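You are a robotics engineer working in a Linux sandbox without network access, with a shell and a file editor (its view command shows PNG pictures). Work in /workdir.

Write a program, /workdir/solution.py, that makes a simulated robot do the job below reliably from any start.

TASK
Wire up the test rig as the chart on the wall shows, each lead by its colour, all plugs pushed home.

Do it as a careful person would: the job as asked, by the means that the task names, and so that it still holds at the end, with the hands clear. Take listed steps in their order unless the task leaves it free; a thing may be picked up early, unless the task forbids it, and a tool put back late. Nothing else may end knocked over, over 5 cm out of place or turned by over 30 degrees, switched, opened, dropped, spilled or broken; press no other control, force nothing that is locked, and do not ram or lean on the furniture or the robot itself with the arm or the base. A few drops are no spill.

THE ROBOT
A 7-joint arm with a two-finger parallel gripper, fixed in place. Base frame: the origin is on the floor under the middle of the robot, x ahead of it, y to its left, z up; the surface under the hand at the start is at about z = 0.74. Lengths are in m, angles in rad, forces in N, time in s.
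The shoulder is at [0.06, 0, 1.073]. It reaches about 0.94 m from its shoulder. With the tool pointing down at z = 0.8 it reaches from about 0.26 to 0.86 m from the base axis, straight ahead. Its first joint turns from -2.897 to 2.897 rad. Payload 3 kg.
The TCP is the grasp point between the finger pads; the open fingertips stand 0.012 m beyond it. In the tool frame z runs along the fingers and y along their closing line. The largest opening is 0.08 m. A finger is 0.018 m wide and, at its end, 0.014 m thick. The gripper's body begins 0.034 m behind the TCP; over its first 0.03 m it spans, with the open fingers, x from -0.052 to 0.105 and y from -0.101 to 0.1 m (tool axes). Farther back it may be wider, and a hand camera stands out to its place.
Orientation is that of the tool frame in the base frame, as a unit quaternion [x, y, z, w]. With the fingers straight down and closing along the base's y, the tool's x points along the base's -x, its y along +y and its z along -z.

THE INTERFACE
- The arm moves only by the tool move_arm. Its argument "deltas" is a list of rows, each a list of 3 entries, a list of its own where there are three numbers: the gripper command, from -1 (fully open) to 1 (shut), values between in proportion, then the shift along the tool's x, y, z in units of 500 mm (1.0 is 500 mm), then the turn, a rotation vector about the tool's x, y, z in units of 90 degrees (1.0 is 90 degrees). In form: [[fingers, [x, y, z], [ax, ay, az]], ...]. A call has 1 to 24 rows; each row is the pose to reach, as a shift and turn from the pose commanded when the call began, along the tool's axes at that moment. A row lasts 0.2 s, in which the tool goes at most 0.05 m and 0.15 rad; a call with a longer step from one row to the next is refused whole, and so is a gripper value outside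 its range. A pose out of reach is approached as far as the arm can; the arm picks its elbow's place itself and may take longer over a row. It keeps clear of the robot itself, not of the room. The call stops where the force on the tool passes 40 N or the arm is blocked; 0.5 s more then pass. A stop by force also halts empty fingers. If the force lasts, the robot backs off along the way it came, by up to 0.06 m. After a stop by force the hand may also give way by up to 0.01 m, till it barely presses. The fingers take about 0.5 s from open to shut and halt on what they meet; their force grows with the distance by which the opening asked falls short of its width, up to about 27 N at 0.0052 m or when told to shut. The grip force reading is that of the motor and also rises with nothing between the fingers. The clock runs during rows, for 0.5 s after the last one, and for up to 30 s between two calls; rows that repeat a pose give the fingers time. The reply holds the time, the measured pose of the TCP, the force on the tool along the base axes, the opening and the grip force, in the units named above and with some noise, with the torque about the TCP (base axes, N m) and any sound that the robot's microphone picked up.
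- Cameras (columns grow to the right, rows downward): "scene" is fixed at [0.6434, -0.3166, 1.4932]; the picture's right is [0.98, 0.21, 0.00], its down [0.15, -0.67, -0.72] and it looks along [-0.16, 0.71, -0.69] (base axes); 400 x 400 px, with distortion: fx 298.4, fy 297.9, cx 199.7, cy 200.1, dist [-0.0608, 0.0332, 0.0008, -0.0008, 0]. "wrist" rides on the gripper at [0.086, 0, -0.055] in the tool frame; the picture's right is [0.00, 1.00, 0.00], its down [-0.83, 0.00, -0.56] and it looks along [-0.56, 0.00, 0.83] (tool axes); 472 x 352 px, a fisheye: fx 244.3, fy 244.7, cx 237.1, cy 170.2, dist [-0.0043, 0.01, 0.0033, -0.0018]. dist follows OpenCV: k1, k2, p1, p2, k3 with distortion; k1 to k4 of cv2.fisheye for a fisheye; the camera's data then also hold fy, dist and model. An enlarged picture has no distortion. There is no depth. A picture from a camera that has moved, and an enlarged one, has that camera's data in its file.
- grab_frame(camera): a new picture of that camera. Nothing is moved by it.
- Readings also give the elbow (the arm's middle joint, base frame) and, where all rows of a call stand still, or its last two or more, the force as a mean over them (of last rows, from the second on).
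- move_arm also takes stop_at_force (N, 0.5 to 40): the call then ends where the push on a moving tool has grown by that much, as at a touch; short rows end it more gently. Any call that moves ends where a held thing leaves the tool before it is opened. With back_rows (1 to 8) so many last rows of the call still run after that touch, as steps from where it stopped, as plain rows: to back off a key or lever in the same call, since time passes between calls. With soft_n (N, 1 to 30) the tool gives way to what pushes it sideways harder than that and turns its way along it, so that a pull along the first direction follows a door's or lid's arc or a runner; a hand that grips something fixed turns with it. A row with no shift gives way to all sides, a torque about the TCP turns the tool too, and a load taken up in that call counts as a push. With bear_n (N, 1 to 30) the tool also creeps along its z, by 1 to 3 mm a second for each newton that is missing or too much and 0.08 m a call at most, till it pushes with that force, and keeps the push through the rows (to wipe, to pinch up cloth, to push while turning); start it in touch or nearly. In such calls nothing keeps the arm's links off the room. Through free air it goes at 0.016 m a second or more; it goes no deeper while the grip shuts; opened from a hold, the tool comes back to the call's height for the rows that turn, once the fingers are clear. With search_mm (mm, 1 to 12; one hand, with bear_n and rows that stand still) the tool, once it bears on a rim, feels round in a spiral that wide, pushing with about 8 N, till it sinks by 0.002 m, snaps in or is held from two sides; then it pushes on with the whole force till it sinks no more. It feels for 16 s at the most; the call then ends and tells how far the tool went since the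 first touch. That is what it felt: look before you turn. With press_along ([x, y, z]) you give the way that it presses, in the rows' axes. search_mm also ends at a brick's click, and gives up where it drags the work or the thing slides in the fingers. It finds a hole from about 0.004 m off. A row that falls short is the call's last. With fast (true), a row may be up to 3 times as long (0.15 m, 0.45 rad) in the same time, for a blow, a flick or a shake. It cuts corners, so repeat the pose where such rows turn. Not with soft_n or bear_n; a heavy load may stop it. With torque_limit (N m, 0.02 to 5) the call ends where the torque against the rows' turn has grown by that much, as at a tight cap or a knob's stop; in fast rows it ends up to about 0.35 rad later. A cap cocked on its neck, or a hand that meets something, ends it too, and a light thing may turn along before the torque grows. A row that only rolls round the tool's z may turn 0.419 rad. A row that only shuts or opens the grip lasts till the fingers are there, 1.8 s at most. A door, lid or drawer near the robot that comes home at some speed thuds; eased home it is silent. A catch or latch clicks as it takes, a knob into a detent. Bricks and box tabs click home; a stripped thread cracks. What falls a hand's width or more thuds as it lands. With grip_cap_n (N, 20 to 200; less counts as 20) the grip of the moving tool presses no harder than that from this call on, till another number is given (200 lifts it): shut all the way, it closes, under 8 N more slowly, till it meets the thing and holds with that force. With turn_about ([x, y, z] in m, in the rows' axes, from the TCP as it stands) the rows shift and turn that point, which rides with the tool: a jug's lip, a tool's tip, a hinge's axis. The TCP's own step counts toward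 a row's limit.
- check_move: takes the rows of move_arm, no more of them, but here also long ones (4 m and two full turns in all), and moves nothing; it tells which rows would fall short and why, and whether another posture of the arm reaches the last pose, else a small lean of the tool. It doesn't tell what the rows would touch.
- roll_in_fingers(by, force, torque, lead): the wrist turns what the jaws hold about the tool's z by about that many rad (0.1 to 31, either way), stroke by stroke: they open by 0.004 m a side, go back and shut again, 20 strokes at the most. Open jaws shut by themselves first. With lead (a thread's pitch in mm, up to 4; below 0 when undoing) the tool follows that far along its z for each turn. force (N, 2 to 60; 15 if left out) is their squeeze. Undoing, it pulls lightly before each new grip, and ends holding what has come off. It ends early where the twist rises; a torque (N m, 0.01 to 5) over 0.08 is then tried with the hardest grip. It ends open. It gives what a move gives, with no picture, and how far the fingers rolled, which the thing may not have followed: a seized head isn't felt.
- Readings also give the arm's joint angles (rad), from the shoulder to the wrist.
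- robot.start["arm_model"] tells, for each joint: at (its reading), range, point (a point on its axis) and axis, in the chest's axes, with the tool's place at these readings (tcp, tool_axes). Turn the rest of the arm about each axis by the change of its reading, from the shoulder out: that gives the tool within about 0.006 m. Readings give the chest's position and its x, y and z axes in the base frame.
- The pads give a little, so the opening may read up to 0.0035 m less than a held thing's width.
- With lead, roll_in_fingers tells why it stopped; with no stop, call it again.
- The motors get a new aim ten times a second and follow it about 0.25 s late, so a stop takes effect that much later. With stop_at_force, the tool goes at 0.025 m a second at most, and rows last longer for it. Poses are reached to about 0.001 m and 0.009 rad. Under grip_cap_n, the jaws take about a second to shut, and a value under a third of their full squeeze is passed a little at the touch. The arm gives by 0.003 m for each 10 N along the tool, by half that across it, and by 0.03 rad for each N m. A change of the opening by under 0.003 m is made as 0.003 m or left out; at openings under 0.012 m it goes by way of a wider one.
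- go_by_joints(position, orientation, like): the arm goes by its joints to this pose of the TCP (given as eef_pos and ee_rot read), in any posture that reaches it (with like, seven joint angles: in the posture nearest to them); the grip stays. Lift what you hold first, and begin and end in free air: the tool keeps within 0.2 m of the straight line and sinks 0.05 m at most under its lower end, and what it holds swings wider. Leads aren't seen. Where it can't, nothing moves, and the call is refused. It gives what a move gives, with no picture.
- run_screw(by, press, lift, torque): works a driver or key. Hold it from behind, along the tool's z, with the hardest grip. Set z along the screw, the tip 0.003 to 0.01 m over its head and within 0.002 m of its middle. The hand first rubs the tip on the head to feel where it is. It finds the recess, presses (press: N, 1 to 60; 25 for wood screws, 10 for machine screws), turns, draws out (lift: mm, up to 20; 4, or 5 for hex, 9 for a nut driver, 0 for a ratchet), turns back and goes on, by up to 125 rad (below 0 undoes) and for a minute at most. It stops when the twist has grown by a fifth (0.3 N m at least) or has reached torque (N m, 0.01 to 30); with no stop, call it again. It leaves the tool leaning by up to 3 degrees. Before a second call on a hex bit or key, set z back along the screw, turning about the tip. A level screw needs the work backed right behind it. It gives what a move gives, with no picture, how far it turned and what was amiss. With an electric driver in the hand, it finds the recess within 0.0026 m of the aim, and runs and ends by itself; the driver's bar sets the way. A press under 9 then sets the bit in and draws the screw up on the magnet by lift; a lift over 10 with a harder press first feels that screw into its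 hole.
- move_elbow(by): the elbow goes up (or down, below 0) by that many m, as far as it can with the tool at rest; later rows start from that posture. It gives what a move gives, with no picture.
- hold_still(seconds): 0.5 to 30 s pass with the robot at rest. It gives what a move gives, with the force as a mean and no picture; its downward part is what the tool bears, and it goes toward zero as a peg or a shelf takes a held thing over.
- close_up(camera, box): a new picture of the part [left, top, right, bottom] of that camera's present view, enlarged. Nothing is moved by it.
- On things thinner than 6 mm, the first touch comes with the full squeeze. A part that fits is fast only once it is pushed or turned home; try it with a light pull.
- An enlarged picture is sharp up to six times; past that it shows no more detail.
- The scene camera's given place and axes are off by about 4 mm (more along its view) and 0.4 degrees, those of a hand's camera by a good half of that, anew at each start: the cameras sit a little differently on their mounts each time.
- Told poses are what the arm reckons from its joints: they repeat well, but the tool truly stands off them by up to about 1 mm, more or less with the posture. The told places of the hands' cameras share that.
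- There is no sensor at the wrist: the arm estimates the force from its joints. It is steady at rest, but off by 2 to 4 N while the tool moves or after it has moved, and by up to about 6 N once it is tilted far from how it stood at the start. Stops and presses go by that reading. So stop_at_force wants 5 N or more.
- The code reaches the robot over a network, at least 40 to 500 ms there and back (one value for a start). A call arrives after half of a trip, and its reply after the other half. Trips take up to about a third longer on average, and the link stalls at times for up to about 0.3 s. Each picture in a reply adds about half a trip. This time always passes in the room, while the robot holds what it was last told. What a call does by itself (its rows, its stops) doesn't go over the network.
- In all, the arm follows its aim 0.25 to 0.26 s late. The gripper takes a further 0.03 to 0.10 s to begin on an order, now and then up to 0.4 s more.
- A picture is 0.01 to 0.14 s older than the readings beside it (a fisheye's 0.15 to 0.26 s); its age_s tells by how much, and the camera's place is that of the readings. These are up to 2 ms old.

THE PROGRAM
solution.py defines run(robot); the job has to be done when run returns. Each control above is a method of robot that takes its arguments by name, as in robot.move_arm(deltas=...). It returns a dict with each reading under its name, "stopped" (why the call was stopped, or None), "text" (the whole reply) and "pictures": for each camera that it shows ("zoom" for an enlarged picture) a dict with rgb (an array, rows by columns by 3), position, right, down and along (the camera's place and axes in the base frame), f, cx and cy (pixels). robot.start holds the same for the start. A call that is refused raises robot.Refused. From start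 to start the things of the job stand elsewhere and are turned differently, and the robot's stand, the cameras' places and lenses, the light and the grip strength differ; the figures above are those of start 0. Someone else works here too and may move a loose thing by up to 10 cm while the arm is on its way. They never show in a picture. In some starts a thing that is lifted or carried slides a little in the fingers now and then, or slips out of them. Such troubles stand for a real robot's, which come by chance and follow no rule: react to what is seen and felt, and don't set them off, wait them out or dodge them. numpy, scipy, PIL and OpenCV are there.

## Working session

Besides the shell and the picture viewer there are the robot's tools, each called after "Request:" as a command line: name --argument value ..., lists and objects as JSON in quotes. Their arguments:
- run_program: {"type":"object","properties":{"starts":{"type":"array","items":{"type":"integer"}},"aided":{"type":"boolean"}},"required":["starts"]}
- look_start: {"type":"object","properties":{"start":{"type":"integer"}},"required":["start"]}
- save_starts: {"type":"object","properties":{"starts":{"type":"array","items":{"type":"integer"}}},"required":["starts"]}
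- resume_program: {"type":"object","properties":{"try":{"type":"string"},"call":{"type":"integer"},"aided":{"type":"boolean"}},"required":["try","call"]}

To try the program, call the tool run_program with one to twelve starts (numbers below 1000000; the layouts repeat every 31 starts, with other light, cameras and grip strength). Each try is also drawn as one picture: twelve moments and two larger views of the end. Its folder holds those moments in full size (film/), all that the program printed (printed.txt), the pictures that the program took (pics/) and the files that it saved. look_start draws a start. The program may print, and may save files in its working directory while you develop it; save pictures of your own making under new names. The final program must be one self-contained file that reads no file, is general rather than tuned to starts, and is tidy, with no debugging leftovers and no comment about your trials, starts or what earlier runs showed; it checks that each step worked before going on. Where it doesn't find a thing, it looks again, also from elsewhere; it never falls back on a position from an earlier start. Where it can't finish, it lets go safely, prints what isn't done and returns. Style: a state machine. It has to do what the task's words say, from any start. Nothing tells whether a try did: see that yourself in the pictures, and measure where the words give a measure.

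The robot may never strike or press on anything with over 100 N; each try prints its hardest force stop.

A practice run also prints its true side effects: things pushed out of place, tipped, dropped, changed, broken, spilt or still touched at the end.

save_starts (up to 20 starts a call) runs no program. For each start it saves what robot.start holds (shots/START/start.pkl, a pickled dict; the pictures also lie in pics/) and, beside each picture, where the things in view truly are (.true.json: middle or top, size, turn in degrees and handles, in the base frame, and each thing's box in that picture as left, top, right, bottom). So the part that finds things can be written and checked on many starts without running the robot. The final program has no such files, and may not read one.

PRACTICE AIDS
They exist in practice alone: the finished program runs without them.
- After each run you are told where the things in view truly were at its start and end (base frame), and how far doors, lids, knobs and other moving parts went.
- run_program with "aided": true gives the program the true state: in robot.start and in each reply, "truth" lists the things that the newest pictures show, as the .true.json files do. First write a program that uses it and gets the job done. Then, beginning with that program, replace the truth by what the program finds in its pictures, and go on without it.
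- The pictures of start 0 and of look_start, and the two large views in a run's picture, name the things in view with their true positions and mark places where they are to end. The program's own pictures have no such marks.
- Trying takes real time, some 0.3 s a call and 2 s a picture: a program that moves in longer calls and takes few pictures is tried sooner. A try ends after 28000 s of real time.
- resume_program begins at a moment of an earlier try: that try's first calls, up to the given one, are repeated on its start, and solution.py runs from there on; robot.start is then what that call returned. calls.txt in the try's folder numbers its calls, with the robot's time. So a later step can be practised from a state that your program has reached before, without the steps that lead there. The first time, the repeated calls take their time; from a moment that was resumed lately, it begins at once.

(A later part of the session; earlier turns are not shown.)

```bash
cd /workdir && cat src/10_geometry.py src/20_pictures.py
```

```text
"""Wire up the test rig as its wall chart shows.

The program finds the rig, reads the chart and then takes the plugs one by one: it
inspects a plug, grips it, checks it in the hand, pushes it into its socket till it
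snaps and looks whether it is home. Job holds the state machine.

Rig frame: origin on the table under the middle of the socket row, x into the
sockets, y to the left, z up. Hand frame: origin at the TCP, x away from the hand
camera, y along the closing line, z towards the wrist. Plug frame: origin in the
middle of the body, x towards the tip, y across its width. Units are m, rad and N.
"""
from collections import Counter, namedtuple
from enum import Enum
from itertools import permutations, product

import cv2
import numpy as np
from scipy.optimize import least_squares, minimize
from scipy.spatial.transform import Rotation

# ---------------------------------------------------------------- the equipment

# Cross-sections are (width, height, corner radius).
Kind = namedtuple("Kind", "body tip tip_length tip_paint hole")
ROUND = Kind((0.011, 0.011, 0.0025), (0.0055, 0.0055, 0.0027), 0.0095, None, (0.0066, 0.0066, 0.0033))
WIDE = Kind((0.018, 0.011, 0.001), (0.0138, 0.0066, 0.0005), 0.008, "amber", (0.0148, 0.0074, 0.0))
SMALL = Kind((0.013, 0.010, 0.001), (0.008, 0.003, 0.0005), 0.0075, "black", (0.0092, 0.004, 0.0))
BODY_HALF, BOOT_LENGTH = 0.012, 0.010
CORD_LENGTH, CORD_THICKNESS, HALF_LEAD = 0.325, 0.004, 0.188

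HUES = {"red": 2, "orange": 22, "amber": 39, "yellow": 49, "green": 137, "blue": 218, "purple": 272}
LEAD_HUES = tuple(name for name in HUES if name != "amber")

# The units from left to right: paint (if it is a bright one), width and sockets.
UNITS = ((None, 0.044, (ROUND,)), ("purple", 0.080, (ROUND, ROUND)), ("blue", 0.056, (WIDE,)),
         ("green", 0.120, (ROUND, WIDE, WIDE)), (None, 0.052, (WIDE,)),
         ("red", 0.120, (WIDE, WIDE, SMALL)), (None, 0.046, (SMALL,)), (None, 0.080, (SMALL, SMALL)))
UNIT_GAP, UNIT_DEPTH, UNIT_TOP, ROW_HALF = 0.022, 0.085, 0.044, 0.377
SOCKET_PITCH, SOCKET_HEIGHT = 0.040, 0.023
BOARD_FRONT, BOARD_TOP = -0.005, 0.010
TABLE_HEIGHT, TABLE_FRONT, TABLE_HALF, WALL = 0.74, -0.32, 0.43, 0.17

# Boxes that the hand keeps out of, as (lowest corner, highest corner).
FIXTURES = (((BOARD_FRONT, -0.4, -1), (WALL, 0.4, BOARD_TOP)),
            ((0.0, -0.385, -1), (WALL, 0.385, UNIT_TOP + 0.002)),
            ((0.022, -0.385, -1), (WALL, 0.385, 0.081)),   # fittings on the units
            ((0.035, 0.225, -1), (0.07, 0.257, 0.115)),    # aerials
            ((0.035, -0.382, -1), (0.07, -0.35, 0.115)),
            ((WALL - 0.03, -2, -1), (2, 2, 2)),
            ((-2, -2, -1), (2, -0.5, 0.12)),               # the bench next door
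            ((TABLE_FRONT - 0.003, -2, -1), (2, 2, 0.0)))

SHOULDER = np.array([0.06, 0.0, 1.073])
ARM_LENGTH, WRIST_ABOVE, WRIST_ASIDE = 0.7175, 0.2068, 0.088
SWING_RANGE = (-1.9, 2.4)
FINGER_HALF, FINGER_THICKNESS, FINGER_END, PAD_THICKNESS = 0.009, 0.014, 0.0125, 0.0095
MAX_OPENING = 0.08
CAMERA_IN_HAND = np.array([-0.086, 0.0, 0.055])
ARM_STIFFNESS = 3000

Socket = namedtuple("Socket", "y kind")


def lay_out_row():
    """The sockets from left to right, and (middle, width) of each brightly painted unit."""
    sockets, painted, edge = [], {}, ROW_HALF
    for paint, width, kinds in UNITS:
        middle = edge - width / 2
        if paint:
            painted[paint] = (middle, width)
        sockets += [Socket(middle + ((len(kinds) - 1) / 2 - i) * SOCKET_PITCH, kind)
                    for i, kind in enumerate(kinds)]
        edge -= width + UNIT_GAP
    return sockets, painted


SOCKETS, PAINTED_UNITS = lay_out_row()

# ---------------------------------------------------------------- geometry

norm = np.linalg.norm


def wrap(angle):
    return (angle + np.pi) % (2 * np.pi) - np.pi


def ramp(value, zero, one):
    return np.clip((value - zero) / (one - zero), 0, 1)


def heading(angle):
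    return np.stack([np.cos(angle), np.sin(angle)], -1)


def bearing(vector):
    return np.arctan2(vector[..., 1], vector[..., 0])


def points(x, y, z):
    return np.stack(np.broadcast_arrays(x, y, z), -1).astype(float)


def box(low, high):
    return np.array(list(product(*zip(low, high))), float)


def attitude(yaw, pitch=0.0, roll=0.0):
    """A rotation matrix; a positive pitch raises the x axis."""
    return Rotation.from_euler("ZYX", [yaw, -pitch, roll]).as_matrix()


class Pose:
    """A place and an attitude. Calling it maps points out of its own frame."""

    def __init__(self, p=(0, 0, 0), R=np.eye(3)):
        self.p, self.R = np.array(p, float), R

    def __call__(self, local):
        return np.asarray(local) @ self.R.T + self.p

    def __mul__(self, other):
        return Pose(self(other.p), self.R @ other.R)

    def inverse(self):
        return Pose(-self.p @ self.R, self.R.T)

    def shifted(self, x=0.0, y=0.0, z=0.0):
        return Pose(self.p + (x, y, z), self.R)

    def varied(self, change):
        """This pose after a shift and a turn along its own axes."""
        return self * Pose(change[:3], Rotation.from_rotvec(change[3:]).as_matrix())

    def angle_to(self, other):
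        return np.arccos(np.clip((np.sum(self.R * other.R) - 1) / 2, -1, 1))

    @property
    def yaw(self):
        return np.arctan2(self.R[1, 0], self.R[0, 0])

    @property
    def pitch(self):
        return np.arcsin(np.clip(self.R[2, 0], -1, 1))

    @property
    def roll(self):
        return np.arctan2(self.R[2, 1], self.R[2, 2])


def home_pose(socket):
    """The pose of a plug that is pushed home."""
    return Pose((-BODY_HALF, socket.y, SOCKET_HEIGHT))


def ring(x, width, height, radius):
    """The corners of a rounded rectangle across the x axis."""
    angles = (np.arange(4)[:, None] * 90 + [1, 30, 60, 89]).ravel() * np.pi / 180
    c, s = np.cos(angles), np.sin(angles)
    return points(x, np.sign(c) * (width / 2 - radius) + radius * c,
                  np.sign(s) * (height / 2 - radius) + radius * s)


def plug_parts(kind):
    """The corners of a plug's three convex parts: body, boot and tip."""
    end = BODY_HALF - 0.0002
    return (np.vstack([ring(-end, *kind.body), ring(end, *kind.body)]),
            np.vstack([ring(-BODY_HALF, 0.0074, 0.0074, 0.0037),
                       ring(-BODY_HALF - BOOT_LENGTH, 0.0052, 0.0052, 0.0026)]),
            np.vstack([ring(BODY_HALF, *kind.tip), ring(BODY_HALF + kind.tip_length, *kind.tip)]))


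PLUG_PARTS = {kind: plug_parts(kind) for kind in (ROUND, WIDE, SMALL)}

# ---------------------------------------------------------------- pictures


def sample(image, pixels, outside=0.0):
    """An image's values at an array of pixel positions."""
    flat = np.clip(pixels, -9, 9999).astype(np.float32).reshape(-1, 2)
    rows = np.vstack([flat, np.zeros((1024 - len(flat) % 1024, 2), np.float32)]).reshape(-1, 1024, 2)
    values = cv2.remap(np.asarray(image, np.float32), rows, None, cv2.INTER_LINEAR, borderValue=(outside,) * 4)
    return values.reshape(-1, *image.shape[2:])[:len(flat)].reshape(pixels.shape[:-1] + image.shape[2:])


def blur(image, sigma):
    return cv2.GaussianBlur(np.asarray(image, np.float32), (0, 0), sigma)


def morph(mask, operation, size, shape=cv2.MORPH_ELLIPSE):
    return cv2.morphologyEx(mask.astype(np.uint8), operation, cv2.getStructuringElement(shape, (size, size))) > 0


def outline(pixels):
    """The convex outline of some pixels: the indices of its corners and its outward normals."""
    order = cv2.convexHull(pixels.astype(np.float32), returnPoints=False)[:, 0]
    sides = np.roll(pixels[order], -1, 0) - pixels[order]
    return order, sides[:, ::-1] * (1, -1) / (norm(sides, axis=1, keepdims=True) + 1e-9)


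def depth_inside(corners, pixels):
    """How far pixels lie inside the convex outline of the corners."""
    order, normals = outline(corners)
    return (np.sum(corners[order] * normals, 1) - pixels @ normals.T).min(-1)


def hue_maps(rgb):
    """How colourful each pixel of a white-balanced picture is, and how much of each hue it has."""
    rgb = np.asarray(rgb, np.float32)
    hue = cv2.cvtColor(rgb, cv2.COLOR_RGB2HSV)[..., 0]
    colourful = ramp(np.ptp(rgb, axis=2) / (rgb.max(2) + 0.15), 0.2, 0.36)
    off = np.array([np.abs((hue - centre + 180) % 360 - 180) for centre in HUES.values()])
    share = ramp(off - off.min(0), 4, 0) * ramp(off, 32, 22)
    return colourful, dict(zip(HUES, share * colourful))


class View:
    """A picture and its camera, whose pose is given in the frame that to_frame leads to."""

    def __init__(self, picture, to_frame=Pose(), mount_error=(0, 0, 0)):
        self.rgb = np.asarray(picture["rgb"], np.float32)
        axes = np.array([picture["right"], picture["down"], picture["along"]], float).T
        self.pose = to_frame * Pose(picture["position"], Rotation.from_matrix(axes).as_matrix()) * Pose(mount_error)
        self.focal = np.array([picture["f"], picture.get("fy", picture["f"])])
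        self.centre = np.array([picture["cx"], picture["cy"]])
        self.model, self.dist = picture.get("model"), picture.get("dist")

    def project(self, places):
        q = (np.asarray(places) - self.pose.p) @ self.pose.R
        if self.model == "fisheye":
            radius = np.maximum(norm(q[..., :2], axis=-1, keepdims=True), 1e-9)
            angle = np.arctan2(radius, q[..., 2:])
            flat = q[..., :2] / radius * angle * np.polyval([*self.dist[::-1], 1], angle ** 2)
        else:
            flat = q[..., :2] / np.maximum(q[..., 2:], 1e-3)
            if self.dist is not None:
                k1, k2, p1, p2, k3 = self.dist
                r2, tangential = np.sum(flat ** 2, -1, keepdims=True), np.array([p2, p1])
                flat = flat * (np.polyval([k3, k2, k1, 1], r2) + 2 * (flat @ tangential)[..., None]) + r2 * tangential
        return flat * self.focal + self.centre

    def at(self, image, places, outside=0.0):
        return sample(image, self.project(places), outside)

    def shows(self, places):
        return self.at(np.ones(self.rgb.shape[:2]), places) > 0.99

    def rays(self):
        """The direction of each pixel of a picture without distortion."""
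        rows, columns = np.indices(self.rgb.shape[:2])
        flat = (np.stack([columns, rows], -1) - self.centre) / self.focal
        return points(flat[..., 0], flat[..., 1], 1) @ self.pose.R.T

    def silhouette(self, solids):
        """A mask of the pixels that convex solids cover, each given by its corners."""
        mask = np.zeros(self.rgb.shape[:2], np.uint8)
        for corners in solids:
            cv2.fillConvexPoly(mask, cv2.convexHull(np.clip(self.project(corners), -9999, 9999).astype(np.int32)), 1)
        return mask > 0

    def classify(self, table_rgb, distance, known_solids):
        """Sort the pixels of a close-up, given in the rig frame, by their paint."""
        rgb = blur(self.rgb / table_rgb, 0.7)
        colourful, self.paint = hue_maps(rgb)
        rays = self.rays()
        ground = self.pose.p + rays * self.pose.p[2] / np.maximum(-rays[..., 2:], 1e-3)
        self.hidden = self.silhouette(known_solids)
        self.before_rig = (ground[..., 0] < BOARD_FRONT - 0.001) & ~self.hidden
        table = self.before_rig & (ground[..., 0] > TABLE_FRONT + 0.006) & (abs(ground[..., 1]) < TABLE_HALF - 0.006)

        light = rgb.max(2) + 0.02
        coarse, grey = light[::4, ::4], (table & (colourful < 0.1))[::4, ::4]
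        sigma, bare = min(0.012 / distance * self.focal[0] / 4, 25), grey
        for _ in range(3):
            level = (blur(coarse * bare, sigma) + 0.002) / (blur(bare, sigma) + 0.002)
            bare = grey & (coarse > 0.75 * level) & (coarse < 1.15 * level)
        contrast = np.log(light / cv2.resize(level, light.shape[::-1]))

        self.paint["white"] = ramp(contrast, 0.12, 0.26) * (1 - colourful)
        self.paint["black"] = ramp(contrast, -0.5, -0.85) * (1 - colourful)
        self.edges = dict(self.paint, white=2.5 * ramp(contrast, -0.45, 0.55) * (1 - colourful),
                          black=1.5 * ramp(contrast, -0.25, -1.2))
        self.things = np.max(list(self.paint.values()), 0) * self.before_rig

    def foreign(self, colour):
        """Where leads of other colours than this one show in front of the table."""
        others = np.max([self.paint[name] for name in (*LEAD_HUES, "white") if name != colour], 0)
        return np.clip(others - self.paint[colour] - self.paint["amber"], 0, 1) * self.before_rig


# ---------------------------------------------------------------- hand camera, rig and chart


def find_mount_error(view, opening):
    """How far the hand camera sits off its told place, along its own axes, or None.

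    The view is given in the hand frame. Its marks are the two points at the fingers'
    ends where the black pads meet the white fingers.
    """
    step, mark_y, mark_z = 0.0001, opening / 2 + PAD_THICKNESS, -0.010
    ys, zs = mark_y + np.arange(-0.015, 0.015, step), np.arange(0.018, -0.026, -step)
    seen = []
    for side in (-1, 1):
        face = view.at(view.rgb, points(-FINGER_HALF, side * ys, zs[:, None]))
        white, black = cv2.blur(face.min(2), (20, 1)), cv2.blur(face.max(2), (20, 1))
        seam = np.log((white[:, 26:] + 10) / (black[:, :-26] + 10))
        steady = cv2.erode(seam, np.ones((110, 1), np.uint8), borderValue=0)
        row, column = np.unravel_index(steady.argmax(), steady.shape)
        if steady[row, column] < 0.4:
            return None
        rise = np.diff(face[row - 50:row + 50, column:column + 26].mean((0, 2)))
        rise = np.maximum(rise - 0.3 * rise.max(), 0)
        across = white[row:, column + 26] - black[row:, column]
        end = np.argmax(across < 0.5 * np.median(across[:50]))
        seen.append((-FINGER_HALF, side * (np.average(ys[column:column + 25], weights=rise) + step / 2), zs[row + end]))
    if abs(seen[0][2] - seen[1][2]) > 0.0015:
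        return None
    marks = points(-FINGER_HALF, [-mark_y, mark_y], mark_z)
    rays = seen - view.pose.p
    error = least_squares(lambda shift: np.cross(marks - view.pose(shift), rays).ravel() * 1e4, np.zeros(3)).x
    return error if norm(error) < 0.02 else None


def find_rig(view):
    """The rig's rough pose in the base frame, from its painted units, or None."""
    _, paint = hue_maps(blur(view.rgb / np.median(view.rgb, (0, 1)), 0.7))
    step = 0.005
    xs, ys = np.arange(-0.8, 1.3, step), np.arange(-1.2, 1.2, step)
    plane = points(xs, ys[:, None], TABLE_HEIGHT + UNIT_TOP)
    blobs = {}
    for name in PAINTED_UNITS:
        top = view.at(paint[name], plane)
        blobs[name] = np.sqrt(np.maximum(blur(top, 3) - blur(top, 12), 0))
    in_reach = norm(plane[..., :2] - SHOULDER[:2], axis=-1) < 0.9
    guesses = []
    for yaw in np.radians(np.arange(-140, 141, 2)):
        votes = 0
        for name, (middle, _) in PAINTED_UNITS.items():
            dx, dy, _ = attitude(yaw) @ (UNIT_DEPTH / 2, middle, 0) / step
            votes = votes + cv2.warpAffine(blobs[name], np.float32([[1, 0, -dx], [0, 1, -dy]]), (len(xs), len(ys)))
        row, column = np.unravel_index(np.argmax(votes * in_reach), votes.shape)
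        guesses.append((votes[row, column], xs[column], ys[row], yaw))

    def covers(place):
        rig, shares = Pose((*place[:2], TABLE_HEIGHT), attitude(place[2])), []
        for name, (middle, width) in PAINTED_UNITS.items():
            corners = view.project(rig(box((0, middle - width / 2, BOARD_TOP), (UNIT_DEPTH, middle + width / 2, UNIT_TOP))))
            pixels = np.stack(np.meshgrid(*np.linspace(corners.min(0) - 2, corners.max(0) + 2, 50).T), -1)
            weights = ramp(depth_inside(corners, pixels), -1, 1) + 1e-9
            shares.append(np.average(sample(paint[name], pixels), weights=weights))
        return np.array(shares)

    guess = np.array(max(guesses)[1:])
    simplex = guess + np.vstack([np.zeros(3), np.diag([0.008, 0.008, 0.03])])
    best = minimize(lambda place: -covers(place).mean(), guess, method="Nelder-Mead",
                    options={"initial_simplex": simplex, "xatol": 5e-4, "fatol": 1e-3}).x
    return Pose((*best[:2], TABLE_HEIGHT), attitude(best[2])) if np.sum(covers(best) > 0.3) >= 3 else None


def find_socket(view, socket, doubt):
    """A point on the line of sight to an empty socket, a dark hole in a light rim, or None."""
    step = 0.00015
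    width, height, radius = socket.kind.hole
    half_y, half_z, margin = (int(size / step) for size in (width / 2 + 0.0012, height / 2 + 0.0012, doubt))
    dy = np.abs(np.arange(-half_y, half_y + 1)) * step - width / 2 + radius
    dz = np.abs(np.arange(-half_z, half_z + 1))[:, None] * step - height / 2 + radius
    beyond = np.hypot(np.maximum(dy, 0), np.maximum(dz, 0)) + np.minimum(np.maximum(dy, dz), 0) - radius
    bands = (np.exp(-((beyond - 0.0003) / 0.00025) ** 2), np.exp(-((beyond + 0.0004) / 0.0003) ** 2), beyond < -0.0005)
    bands = [np.float32(band / band.sum()) for band in bands]
    ys = socket.y + np.arange(-half_y - margin, half_y + margin + 1) * step
    zs = SOCKET_HEIGHT + np.arange(-half_z - margin, half_z + margin + 1) * step
    best_score, best = 0.13, None
    for x in np.arange(-int(doubt / 0.004), int(doubt / 0.004) + 1) * 0.004:
        face = view.at(view.rgb.min(2), points(x, ys, zs[:, None]))
        rim, lip, core = (cv2.matchTemplate(np.sqrt(face), band, cv2.TM_CCORR) for band in bands)
        uneven = np.sqrt(np.maximum(cv2.matchTemplate(face, bands[0], cv2.TM_CCORR) - rim ** 2, 0))
        score = (rim - np.maximum(lip, core) - uneven) / (rim + 1)
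        row, column = np.unravel_index(score.argmax(), score.shape)
        if score[row, column] > best_score:
            best_score, best = score[row, column], np.array([x, ys[column + half_y], zs[row + half_z]])
    return best


def fit_rig(rig, sightings):
    """The rig pose close to the given one that suits the lines of sight, and the sockets that agree with it.

    A line of sight is (socket, eye, point), in the base frame.
    """
    local = np.array([(0, socket.y, SOCKET_HEIGHT) for socket, _, _ in sightings])
    eyes = np.array([eye for _, eye, _ in sightings])
    rays = np.array([(point - eye) / norm(point - eye) for _, eye, point in sightings])

    def misses(place):
        return np.cross(Pose(place[:3], attitude(place[3]))(local) - eyes, rays)

    place = start = np.array([*rig.p, rig.yaw])
    leeway = np.array([0.03, 0.03, 0.004, 0.05])
    for scatter in (0.005, 0.0007):
        place = least_squares(lambda q: np.r_[misses(q).ravel(), 0.4 * (q[2] - TABLE_HEIGHT)] / scatter, place,
                              bounds=(start - leeway, start + leeway), loss="cauchy", x_scale=0.001).x
    agreeing = {socket for (socket, _, _), miss in zip(sightings, misses(place)) if norm(miss) < 0.002}
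    return Pose(place[:3], attitude(place[3])), agreeing


def read_chart(views):
    """The colour that the chart gives each socket, or None if it doesn't make sense."""
    ys, zs = np.arange(0.45, -0.45, -0.001), np.arange(0.45, 0.12, -0.001)
    wall = points(WALL, ys, zs[:, None])
    chart = np.max([view.at(view.rgb, wall) for view in views], 0)
    _, paint = hue_maps(1.5 * chart / (np.median(chart[:, np.abs(ys) < 0.35], (0, 1)) + 1))
    blocks = []
    for name, (middle, _) in PAINTED_UNITS.items():
        solid = morph(morph(paint[name] > 0.5, cv2.MORPH_CLOSE, 13, cv2.MORPH_RECT), cv2.MORPH_OPEN, 21, cv2.MORPH_RECT)
        count, labels, stats, _ = cv2.connectedComponentsWithStats(solid.astype(np.uint8))
        if count < 2:
            return None
        rows, columns = np.nonzero(labels == 1 + stats[1:, cv2.CC_STAT_AREA].argmax())
        blocks.append((middle, (columns.min() + columns.max()) / 2, rows.max()))
    middles, columns, feet = np.array(blocks).T
    to_column, row = np.polyfit(middles, columns, 1), int(np.median(feet))
    wiring = {}
    for socket in SOCKETS:
        patch = np.stack(np.meshgrid(np.polyval(to_column, socket.y) + np.arange(-2, 3), row + np.arange(5, 15)), -1)
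        share, colour = max((sample(paint[name], patch).mean(), name) for name in LEAD_HUES)
        wiring[socket] = colour if share > 0.3 else "white"
    ends = Counter((colour, socket.kind) for socket, colour in wiring.items())
    return wiring if set(ends.values()) == {2} and len(ends) == len(set(wiring.values())) else None
```

```bash
cd /workdir && cat src/30_plugs.py src/35_cords.py src/50_robot.py src/90_debug.py
```

```text
# ---------------------------------------------------------------- plugs in pictures

# match is the share of the plug's outline that was found where the pose puts it.
Plug = namedtuple("Plug", "colour kind pose match")
Edges = namedtuple("Edges", "part offset strength hidden slope")
Clutter = namedtuple("Clutter", "flat high thick")

# How freely a fit may shift and turn a plug along and about its own axes.
LYING = np.array([0.01, 0.01, 0.0003, 0.01, 0.02, 0.3])
ON_EDGE = np.array([0.01, 0.0003, 0.01, 0.01, 0.3, 0.02])
ANYHOW = np.array([0.01, 0.01, 0.005, 0.2, 0.2, 0.3])
GRIPPED = np.array([0.002, 0.001, 0.0006, 0.005, 0.1, 0.01])
SEATED = np.array([0.005, 0.001, 0.0001, 0.005, 0.01, 0.01])


def contour(view, plug):
    """For each part: its paint, points of its visible outline (plug frame) and their normals in the picture."""
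    parts = PLUG_PARTS[plug.kind]
    corners = [view.project(plug.pose(part)) for part in parts]
    eye = plug.pose.inverse()(view.pose.p)[0]
    nearer = {1: eye < -BODY_HALF, 2: eye > BODY_HALF}
    for index, paint in enumerate((plug.colour, "black", plug.kind.tip_paint)):
        if paint is None:
            continue
        order, normals = outline(corners[index])
        starts, ends = parts[index][order], parts[index][np.roll(order, -1)]
        lengths = norm(np.roll(corners[index][order], -1, 0) - corners[index][order], axis=1) + 1e-9
        count = 20 if index else 56
        along = (np.arange(count) + 0.5) / count * lengths.sum()
        side = np.searchsorted(np.cumsum(lengths), along)
        back = (np.cumsum(lengths)[side] - along) / lengths[side]
        local = ends[side] + (starts - ends)[side] * back[:, None]
        pixels = view.project(plug.pose(local))
        visible = np.all((pixels > 2) & (pixels < np.array(view.rgb.shape[1::-1]) - 3), 1)
        covers = [k for k in nearer if nearer[k]] if index == 0 else [] if nearer[index] else [0]
        for k in covers:
            visible &= depth_inside(corners[k], pixels) < -1
        yield index, paint, local[visible], normals[side][visible]


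def measure_edges(view, plug, reach, foreign):
    """Seek a plug's edges across its outline.

    Returns for each point of the outline its part, the edge's offset and strength, whether
    another lead hides it, and how the offset changes with the plug's shift and turn.
    """
    offsets = np.linspace(-reach, reach, 41)
    metre = view.focal[0] / max(view.pose.inverse()(plug.pose.p)[2], 0.02)
    lip = max(0.0004 * metre, 1.2)
    found = []
    for index, paint, local, normals in contour(view, plug):
        pixels = view.project(plug.pose(local))
        line = pixels[:, None] + normals[:, None] * offsets[:, None] * metre
        out = normals[:, None] * lip
        inner, outer = (sum(sample(view.edges[paint], line + sign * k * out) for k in (0.35, 1)) / 2 for sign in (-1, 1))
        fall = (inner - outer) * (1 - sample(foreign, line + 1.5 * out, 1.0))
        best = np.argmax(np.tanh(1.5 * fall) * (1 - 0.35 * (offsets / reach) ** 2), 1)
        slope = np.stack([np.sum((view.project(plug.pose(local + axis * 1e-4)) - pixels) * normals, 1)
                          for axis in np.eye(3)], 1) / (1e-4 * metre)
        hidden = np.maximum(sample(foreign, pixels - out[:, 0]), sample(foreign, pixels + 1.5 * out[:, 0])) > 0.4
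        found.append((np.full(len(local), index), offsets[best], ramp(fall[np.arange(len(local)), best], 0.1, 0.35),
                      hidden, np.hstack([slope, np.cross(local, slope)])))
    return Edges(*(np.concatenate(column) for column in zip(*found)))


def outline_match(view, plug, foreign):
    """The share of a plug's outline that lies on edges of the picture."""
    part, offset, strength, hidden, _ = measure_edges(view, plug, 0.002, foreign)
    hit = np.where(hidden, 0.5, strength * ramp(np.abs(offset), 0.0011, 0.0005))
    body, ends = hit[part == 0], hit[part > 0]
    return 0.65 * body.sum() / max(len(body), 40) + 0.35 * ends.sum() / max(len(ends), 10)


def fit_plug(views, guesses, freedom, reach=0.004):
    """Fit each guess at a plug to the edges in the views; returns the one that matches best.

    Each view after the first may be a little out of place.
    """
    foreign = [view.foreign(guesses[0].colour) for view in views]
    freedom = np.r_[freedom, np.full(3 * len(views) - 3, 0.0004)]
    shares = [np.eye(6, len(freedom)) for _ in views]
    for k, share in enumerate(shares[1:]):
        share[:3, 6 + 3 * k:9 + 3 * k] = np.eye(3)
    fits = []
    for guess in guesses:
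        plugs, change = [guess] * len(views), np.zeros(len(freedom))
        for span in np.geomspace(reach, 0.001, 7):
            edges = [measure_edges(view, plug, span, mask) for view, plug, mask in zip(views, plugs, foreign)]
            offset = np.concatenate([edge.offset for edge in edges])
            strength = np.concatenate([edge.strength for edge in edges])
            slope = np.vstack([edge.slope @ share for edge, share in zip(edges, shares)])
            step = np.zeros(len(freedom))
            for _ in range(3):
                weight = strength / (1 + ((offset - slope @ step) / (0.3 * span)) ** 2) / 0.001 ** 2
                step = np.linalg.solve(slope.T * weight @ slope + np.diag(freedom ** -2.0),
                                       slope.T * weight @ offset - change / freedom ** 2)
            change = change + step
            plugs = [guess._replace(pose=guess.pose.varied(share @ change)) for share in shares]
        fits.append(plugs[0]._replace(match=np.mean(list(map(outline_match, views, plugs, foreign)))))
    return max(fits, key=lambda plug: plug.match)


def distinct(plugs):
    """The plugs, best match first, without those that repeat a better one."""
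    kept = []
    for plug in sorted(plugs, key=lambda plug: -plug.match):
        if all(norm(plug.pose.p - other.pose.p) > 0.0095 for other in kept):
            kept.append(plug)
    return kept


def find_plugs(view, colour, kind, middle, radius):
    """The loose plugs of one colour that lie round a place on the table."""
    width, height, _ = kind.body
    span = np.arange(-radius, radius, 0.001)
    plane = points(middle[0] + span[:, None], middle[1] + span, 0.7 * height)
    own = view.paint[colour] * view.before_rig
    foreign = view.foreign(colour)
    mask = view.at(own, plane) > 0.5
    mask |= morph(mask, cv2.MORPH_CLOSE, 9) & (view.at(foreign, plane) > 0.2)
    thick = cv2.distanceTransform(morph(mask, cv2.MORPH_CLOSE, 3).astype(np.uint8), cv2.DIST_L2, 3) > 3.6
    places = plane[::2, ::2][thick[::2, ::2]]
    places = places[(places[:, 0] > TABLE_FRONT - 0.01) & (np.abs(places[:, 1]) < TABLE_HALF + 0.01)]
    places = places[::len(places) // 800 + 1]
    if not len(places):
        return []

    yaws = np.radians(np.arange(0, 360, 10))
    turns = np.array([attitude(yaw) for yaw in yaws])

    def share(image, xs, ys):
        local = points(np.array(xs)[:, None], ys, 0).reshape(-1, 3)
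        return view.at(image, places[:, None, None] + local @ turns.transpose(0, 2, 1)).mean(-1)

    lengthwise = np.linspace(-0.010, 0.010, 5)
    score = (2 * share(own + 0.7 * foreign, lengthwise, np.array([-0.36, 0, 0.36]) * width)
             + share(view.paint["black"] * view.before_rig + 0.4 * foreign, [-0.015, -0.0175, -0.020], [-0.001, 0.001])
             + share(own, [-0.026, -0.029, -0.032], [-0.001, 0.001])
             - share(own, lengthwise, [-width / 2 - 0.004, width / 2 + 0.004])
             - share(own, [0.016, 0.025, 0.029, 0.033], [-0.001, 0.001]))
    plugs = []
    while score.max() > 1.7 and len(plugs) < 4:
        k, turn = np.unravel_index(score.argmax(), score.shape)
        x, y, _ = places[k]
        plug = fit_plug([view], [Plug(colour, kind, Pose((x, y, height / 2), turns[turn]), 0)], LYING)
        if plug.match < 0.85 and width > height:
            on_edge = Plug(colour, kind, Pose((x, y, width / 2), attitude(yaws[turn], 0, np.pi / 2)), 0)
            plug = max(plug, fit_plug([view], [on_edge], ON_EDGE), key=lambda fit: fit.match)
        if plug.match < 0.7:
            plug = max(plug, fit_plug([view], [plug], ANYHOW), key=lambda fit: fit.match)
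        plugs.append(plug)
        off = (places - places[k]) @ turns[turn]
        score[(np.abs(off[:, 0]) < 0.02) & (np.abs(off[:, 1]) < width / 2 + 0.003)] = 0
    return distinct(plug for plug in plugs if plug.match > 0.45)


def find_clutter(views, plug):
    """What lies round a plug, as far as the views agree on it.

    Returns square millimetres of the table, in the plug's level frame, under things that lie
    flat, under things that stand as high as the plug or higher, and under other plugs.
    """
    span = np.arange(-0.048, 0.0485, 0.001)
    x, y = np.meshgrid(span, span, indexing="ij")
    level = Pose((*plug.pose.p[:2], 0), attitude(plug.pose.yaw))
    space = level(points(x[..., None], y[..., None], np.r_[0.002, np.arange(0.008, 0.031, 0.002)]))
    possible, seen = True, 0
    for view in views:
        itself = view.silhouette(plug.pose(part) for part in PLUG_PARTS[plug.kind])
        border = int(0.0016 * view.focal[0] / norm(plug.pose.p - view.pose.p))
        other = np.where(morph(itself, cv2.MORPH_DILATE, 2 * border + 1), view.foreign(plug.colour), view.things)
        pixels = view.project(space)
        possible = possible & (sample(np.maximum(view.things, view.hidden | itself), pixels, 1.0) > 0.5)
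        seen = seen + (sample(other, pixels) > 0.5)
    filled = possible & (seen >= min(2, len(views)))
    own_cord = (x < -BODY_HALF - BOOT_LENGTH) & (np.abs(y) < 0.004)
    high = filled[..., 1:].any(-1)
    cells = np.stack([x, y], -1)
    return Clutter(cells[filled[..., 0] & ~own_cord], cells[high & ~own_cord],
                   cells[morph(filled[..., 1], cv2.MORPH_OPEN, 9)])


def with_seated(clutter, plug, seated):
    """The clutter round a plug, with the plugs that stand out of the rig added to it."""
    level = Pose(plug.pose.p, attitude(plug.pose.yaw)).inverse()
    cells = [level(other.pose(points(np.arange(-0.024, BODY_HALF, 0.001)[:, None],
                                     np.arange(-0.5, 0.55, 0.1) * other.kind.body[0], 0))).reshape(-1, 3)[:, :2]
             for other in seated if norm(other.pose.p - plug.pose.p) < 0.08]
    return clutter._replace(thick=np.vstack([clutter.thick, *cells]))


def resting_guesses(plug):
    """A plug as found, and at its place lying flat, on edge or propped up on a cord."""
    width, height, _ = plug.kind.body
    rests = [(height / 2, 0), (height / 2 + 0.002, -0.3), (height / 2 + 0.002, 0.3)]
    if width > height:
        rests.append((width / 2, np.pi / 2))
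    return [plug] + [plug._replace(pose=Pose((*plug.pose.p[:2], z), attitude(plug.pose.yaw, 0, roll))) for z, roll in rests]


# ---------------------------------------------------------------- leads in pictures

# cord is a line of LINKS links from the first of the two ends (plugs) to the second;
# under holds the colours of the leads that lie on this one.
Lead = namedtuple("Lead", "colour sockets ends cord under")

LINKS = 32
LINK, MIDDLE = CORD_LENGTH / LINKS, LINKS // 2
MAP_STEP = 0.002
MAP = points(np.arange(-0.46, BOARD_FRONT, MAP_STEP)[:, None], np.arange(-0.52, 0.52, MAP_STEP), CORD_THICKNESS)


def on_map(image, places):
    return sample(image, ((places - MAP[0, 0, :2]) / MAP_STEP)[..., ::-1])


def cord_end(plug):
    return plug.pose((-BODY_HALF - BOOT_LENGTH, 0, 0))[:2]


def plug_places(cord):
    """Where the plugs at the ends of a cord lie."""
    return cord[[0, -1]] + (cord[[0, -1]] - cord[[1, -2]]) * (BODY_HALF + BOOT_LENGTH) / LINK


def distances(places, line):
    return norm(places[:, None] - line, axis=2).min(1)


def trace_cord(merit, first, second=None):
    """The smooth line of a cord's length from a plug (to another) that gathers the most merit on the map."""
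    bends = np.array([-0.9, -0.6, -0.4, -0.25, -0.1, 0, 0.1, 0.25, 0.4, 0.6, 0.9])
    lines, angles, scores = cord_end(first)[None, None], np.array([first.pose.yaw + np.pi]), np.zeros(1)
    for left in range(LINKS - 1, -1, -1):
        angles = angles[:, None] + bends
        middles, tips = (lines[:, -1:] + share * LINK * heading(angles) for share in (0.5, 1))
        scores = scores[:, None] + on_map(merit, middles) + on_map(merit, tips) - bends ** 2
        astray = np.maximum(norm(tips - cord_end(second), axis=-1) - left * LINK, 0) if second else 0
        order = np.argsort((400 * astray - scores).ravel())
        cells = (np.round(tips / 0.003) @ (1e5, 1e2) + np.round(wrap(angles) / 0.3)).ravel()
        kept = order[np.sort(np.unique(cells[order], return_index=True)[1])[:600]]
        lines = np.concatenate([lines[kept // len(bends)], tips.reshape(-1, 1, 2)[kept]], 1)
        angles, scores = angles.ravel()[kept], scores.ravel()[kept]
    return lines[0]


def find_lead(paints, sockets, plugs):
    """The lead that begins at the first of the plugs and ends at one of the others, or out of sight.

    paints holds a map of each colour.
    """
    first = plugs[0]
    merit = np.maximum(blur(paints[first.colour], 0.9), 0.4 * blur(np.max(list(paints.values()), 0), 0.9))
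    cord = trace_cord(merit, first)
    second = next((plug for plug in plugs[1:] if plug.match > 0.62 or norm(cord_end(plug) - cord[-1]) < 0.03), None)
    if second:
        cord = trace_cord(merit, first, second)
    else:
        pose = Pose((*plug_places(cord)[1], first.kind.body[1] / 2), attitude(bearing(cord[-1] - cord[-3])))
        second = first._replace(pose=pose, match=0)
    return Lead(first.colour, sockets, (first, second), cord, set())


def lies_on(paints, upper, lower):
    """Whether one lead's colour shows where it crosses another."""
    lines = [np.vstack([lead.ends[0].pose((BODY_HALF, 0, 0))[:2], lead.cord, lead.ends[1].pose((BODY_HALF, 0, 0))[:2]])
             for lead in (upper, lower)]
    over, under = (np.linspace(line[:-1], line[1:], 10, endpoint=False).reshape(-1, 2) for line in lines)
    shows = on_map(paints[upper.colour] - paints[lower.colour], over) > 0.5
    return np.sum(shows & (distances(over, under) < 0.002)) > 2


# ---------------------------------------------------------------- the robot

TOOL_TO_HAND = np.diag([-1.0, 1.0, -1.0])
FAST, CARRYING, GENTLE, CREEPING = 0.045, 0.022, 0.004, 0.002   # metres per row


class Stuck(Exception):
    """The job can't go on."""


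class Arm:
    """Moves the hand by poses in the rig frame."""

    def __init__(self, robot):
        self.robot, self.reading, self.opening = robot, robot.start, MAX_OPENING
        self.sounds = set()
        self.set_rig(Pose())

    def set_rig(self, rig):
        self.rig, self.space = rig, Workspace(rig)

    @property
    def pose(self):
        turn = Rotation.from_quat(self.reading["ee_rot"]).as_matrix() @ TOOL_TO_HAND
        return self.rig.inverse() * Pose(self.reading["eef_pos"], turn)

    @property
    def force(self):
        return np.array(self.reading["ft_force"]) @ self.rig.R

    @property
    def width(self):
        return self.reading["grip_width"]

    def send(self, poses, **options):
        """Run one call with a row for each pose; tells whether it ran to its end."""
        here, fingers = self.pose.inverse(), float(1 - 2 * self.opening / MAX_OPENING)
        rows = [[fingers, (TOOL_TO_HAND @ step.p / 0.5).tolist(),
                 (TOOL_TO_HAND @ Rotation.from_matrix(step.R).as_rotvec() / (np.pi / 2)).tolist()]
                for step in (here * pose for pose in poses)]
        self.reading = self.robot.move_arm(deltas=rows, **options)
        self.sounds |= {sound for sound, line in product(("snap", "pop"), self.reading["text"].splitlines())
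                        if line.startswith("heard") and sound in line}
        return not self.reading["stopped"]

    def move(self, waypoints, stride=FAST, **options):
        """Go through the waypoints and come to rest; tells whether nothing stopped the hand."""
        poses = [self.pose]
        for goal in waypoints:
            if norm(goal.p - poses[-1].p) + poses[-1].angle_to(goal) > 1e-6:
                poses += self.space.steps(poses[-1], goal, stride)
        poses = poses[1:] + poses[-1:]
        return all(self.send(poses[k:k + 24], **options) for k in range(0, len(poses), 24))

    def route(self, goal, height):
        return self.space.route(self.pose, goal, max(self.opening, self.width), height)

    def haul(self, waypoints, wary):
        """Move with a lead in the hand; if it may snag, go slowly and stop at a pull."""
        if not wary:
            return self.move(waypoints, CARRYING)
        return all(self.move([goal], CARRYING, stop_at_force=8) or self.move([goal], CARRYING, stop_at_force=8)
                   for goal in waypoints)

    def settle(self, goal):
        """Go to a pose close by, as exactly as the arm can."""
        for _ in range(3):
            if norm(self.pose.p - goal.p) < 0.0004 and self.pose.angle_to(goal) < 0.01:
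                break
            self.move([goal], CARRYING)

    def set_fingers(self, opening):
        self.opening = opening
        self.send([self.pose])


class HandCamera:
    """Takes pictures with the hand camera, as views in the rig frame."""

    def __init__(self, robot, arm):
        self.robot, self.arm, self.mount_error = robot, arm, np.zeros(3)
        self.in_hand = View(robot.start["pictures"]["wrist"], (arm.rig * arm.pose).inverse())

    def whole(self):
        return View(self.robot.grab_frame(camera="wrist")["pictures"]["wrist"], self.arm.rig.inverse(), self.mount_error)

    def close_up(self, place, radius):
        local = self.arm.pose.inverse()(place)
        size = np.array(self.in_hand.rgb.shape[1::-1])
        half = min(radius / norm(local - self.in_hand.pose.p) * self.in_hand.focal[0], size.min() / 2)
        middle = np.clip(self.in_hand.project(local), half, size - half)
        reply = self.robot.close_up(camera="wrist", box=[int(edge) for edge in (*(middle - half), *(middle + half))])
        return View(reply["pictures"]["zoom"], self.arm.rig.inverse(), self.mount_error)




# ======================= development shim
import pickle as _pickle, time as _time, traceback as _tb
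np.set_printoptions(precision=1, suppress=True, linewidth=170)
_LOG = []
_LINES = []
_print = print
def dbg(*a): _LINES.append(' '.join(str(x) for x in a))
def print(*a): dbg('!!', *a); _print(f'[{len(_LOG)}]', *a)
def _ps(p): return f"{p.p*1000} {np.degrees([p.yaw,p.pitch,p.roll])}"
def _pl(p): return None if p is None else f"{p.colour} {_ps(p.pose)} m={p.match:.2f}"
class _Rec:
    def __init__(s, robot): s._r = robot; s.start = robot.start; s.Refused = robot.Refused
    def __getattr__(s, name):
        def call(**kw):
            r = getattr(s._r, name)(**kw)
            _LOG.append((name, kw, _pack(r)))
            if name == 'move_arm' and (r['stopped'] or 'heard' in r['text'] or _JOB.state in ('push',)):
                _JOB.arm.reading = r
                dbg('     mv', len(_LOG), _ps(_JOB.arm.pose), 'F', _JOB.arm.force, 'w', r['grip_width'], (r['stopped'] or '')[:70], [l for l in r['text'].splitlines() if l.startswith('heard')])
            return r
        return call
def _pack(r):
    r = {k: v for k, v in r.items() if k != 'truth'}
    if r.get('pictures'):
        r['pictures'] = {c: dict(p, rgb=cv2.imencode('.jpg', np.asarray(p['rgb'])[..., ::-1], [cv2.IMWRITE_JPEG_QUALITY, 90, cv2.IMWRITE_JPEG_SAMPLING_FACTOR, cv2.IMWRITE_JPEG_SAMPLING_FACTOR_444])[1].tobytes()) for c, p in r['pictures'].items()}
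    return r
_STATES = []
def _wrap_state(name):
    f = getattr(Job, name)
    def g(self):
        self.state = name
        _STATES.append((len(_LOG), name, _plain({k: v for k, v in vars(self).items() if k not in ('robot', 'arm', 'camera', 'taken')}), _plain(self.arm.rig), self.camera.mount_error, self.arm.opening))
        dbg(f"[{len(_LOG)}] t={self.arm.reading['t']:.0f} {name}")
        n = f(self)
        if name == 'calibrate': dbg('   mount', self.camera.mount_error * 1000, self.table_rgb)
        if name in ('find_rig', 'face_rig', 'measure_rig'): dbg('   rig', _ps(self.arm.rig))
        if name == 'choose': dbg('   ->', _pl(self.plug), 'socket', SOCKETS.index(self.socket), 'aside', self.aside, 'under', self.lead.under, [(p.colour, round(float(p.match), 2)) for l in self.leads for p in l.ends if p.match < .62])
        if name == 'take_cord' and self.grasp: dbg('   cord grasp', _ps(self.grasp.pose), f'cost {self.grasp.cost:.0f} w {self.arm.width}')
        if name == 'inspect' and n is State.GRIP:
            g_ = self.grasp; dbg('   plug', _pl(self.plug)); dbg('   grasp', _ps(g_.pose), 'hold', _ps(g_.hold), f'gap {(g_.opening-g_.width)*500:.1f} cost {g_.cost:.0f}')
        if name in ('grip', 'lift', 'carry') and self.hold: dbg('   hold', _ps(self.hold), 'w', self.arm.width)
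        if name == 'carry' and n is State.PUSH: dbg('   hole', (self.hole.p - home_pose(self.socket).p) * 1000, 'home', _ps(self.hole * self.hold.inverse()))
        return n
    setattr(Job, name, g)
def _plain(v):
    if isinstance(v, Pose): return ('#Pose', v.p, v.R)
    if isinstance(v, tuple) and hasattr(v, '_fields'): return ('#' + type(v).__name__, *[_plain(x) for x in v])
    if isinstance(v, dict): return ('#' + type(v).__name__, [(_plain(k), _plain(x)) for k, x in v.items()])
    if isinstance(v, list) or (isinstance(v, tuple) and v and hasattr(v[0], '_fields')): return [_plain(x) for x in v]
    if isinstance(v, (View, Enum)): return None
    return v
for _s in State:
    if _s is not State.DONE: _wrap_state(_s.name.lower())
_FITS = []
_fit = fit_plug
def fit_plug(views, guesses, freedom, reach=0.004):
    p = _fit(views, guesses, freedom, reach)
    _FITS.append((len(_LOG), len(views), _plain(p)))
    if _JOB.state not in ('survey', 'inspect'): dbg('     fit', len(_LOG), _pl(p), 'd', _ps(guesses[0].pose.inverse() * p.pose))
    return p
def run(robot):
    global _JOB
    _JOB = Job(_Rec(robot)); _JOB.state = ''
    t0 = _time.time()
    try:
        if 'prepare' in globals(): prepare(_JOB)
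        _JOB.run()
    except Exception:
        print(_tb.format_exc()[-700:])
    _print(f"t={_JOB.arm.reading['t']:.0f} real={_time.time()-t0:.0f} cpu={_time.process_time():.0f} calls={len(_LOG)}")
    open('debug.txt', 'w').write('\n'.join(_LINES) + '\n')
    _pickle.dump((_pack(robot.start), _STATES, _FITS), open('a_states.pkl', 'wb'))
    for k in range(0, len(_LOG), 150): _pickle.dump(_LOG[k:k + 150], open(f'log{k // 150:02d}.pkl', 'wb'))
```

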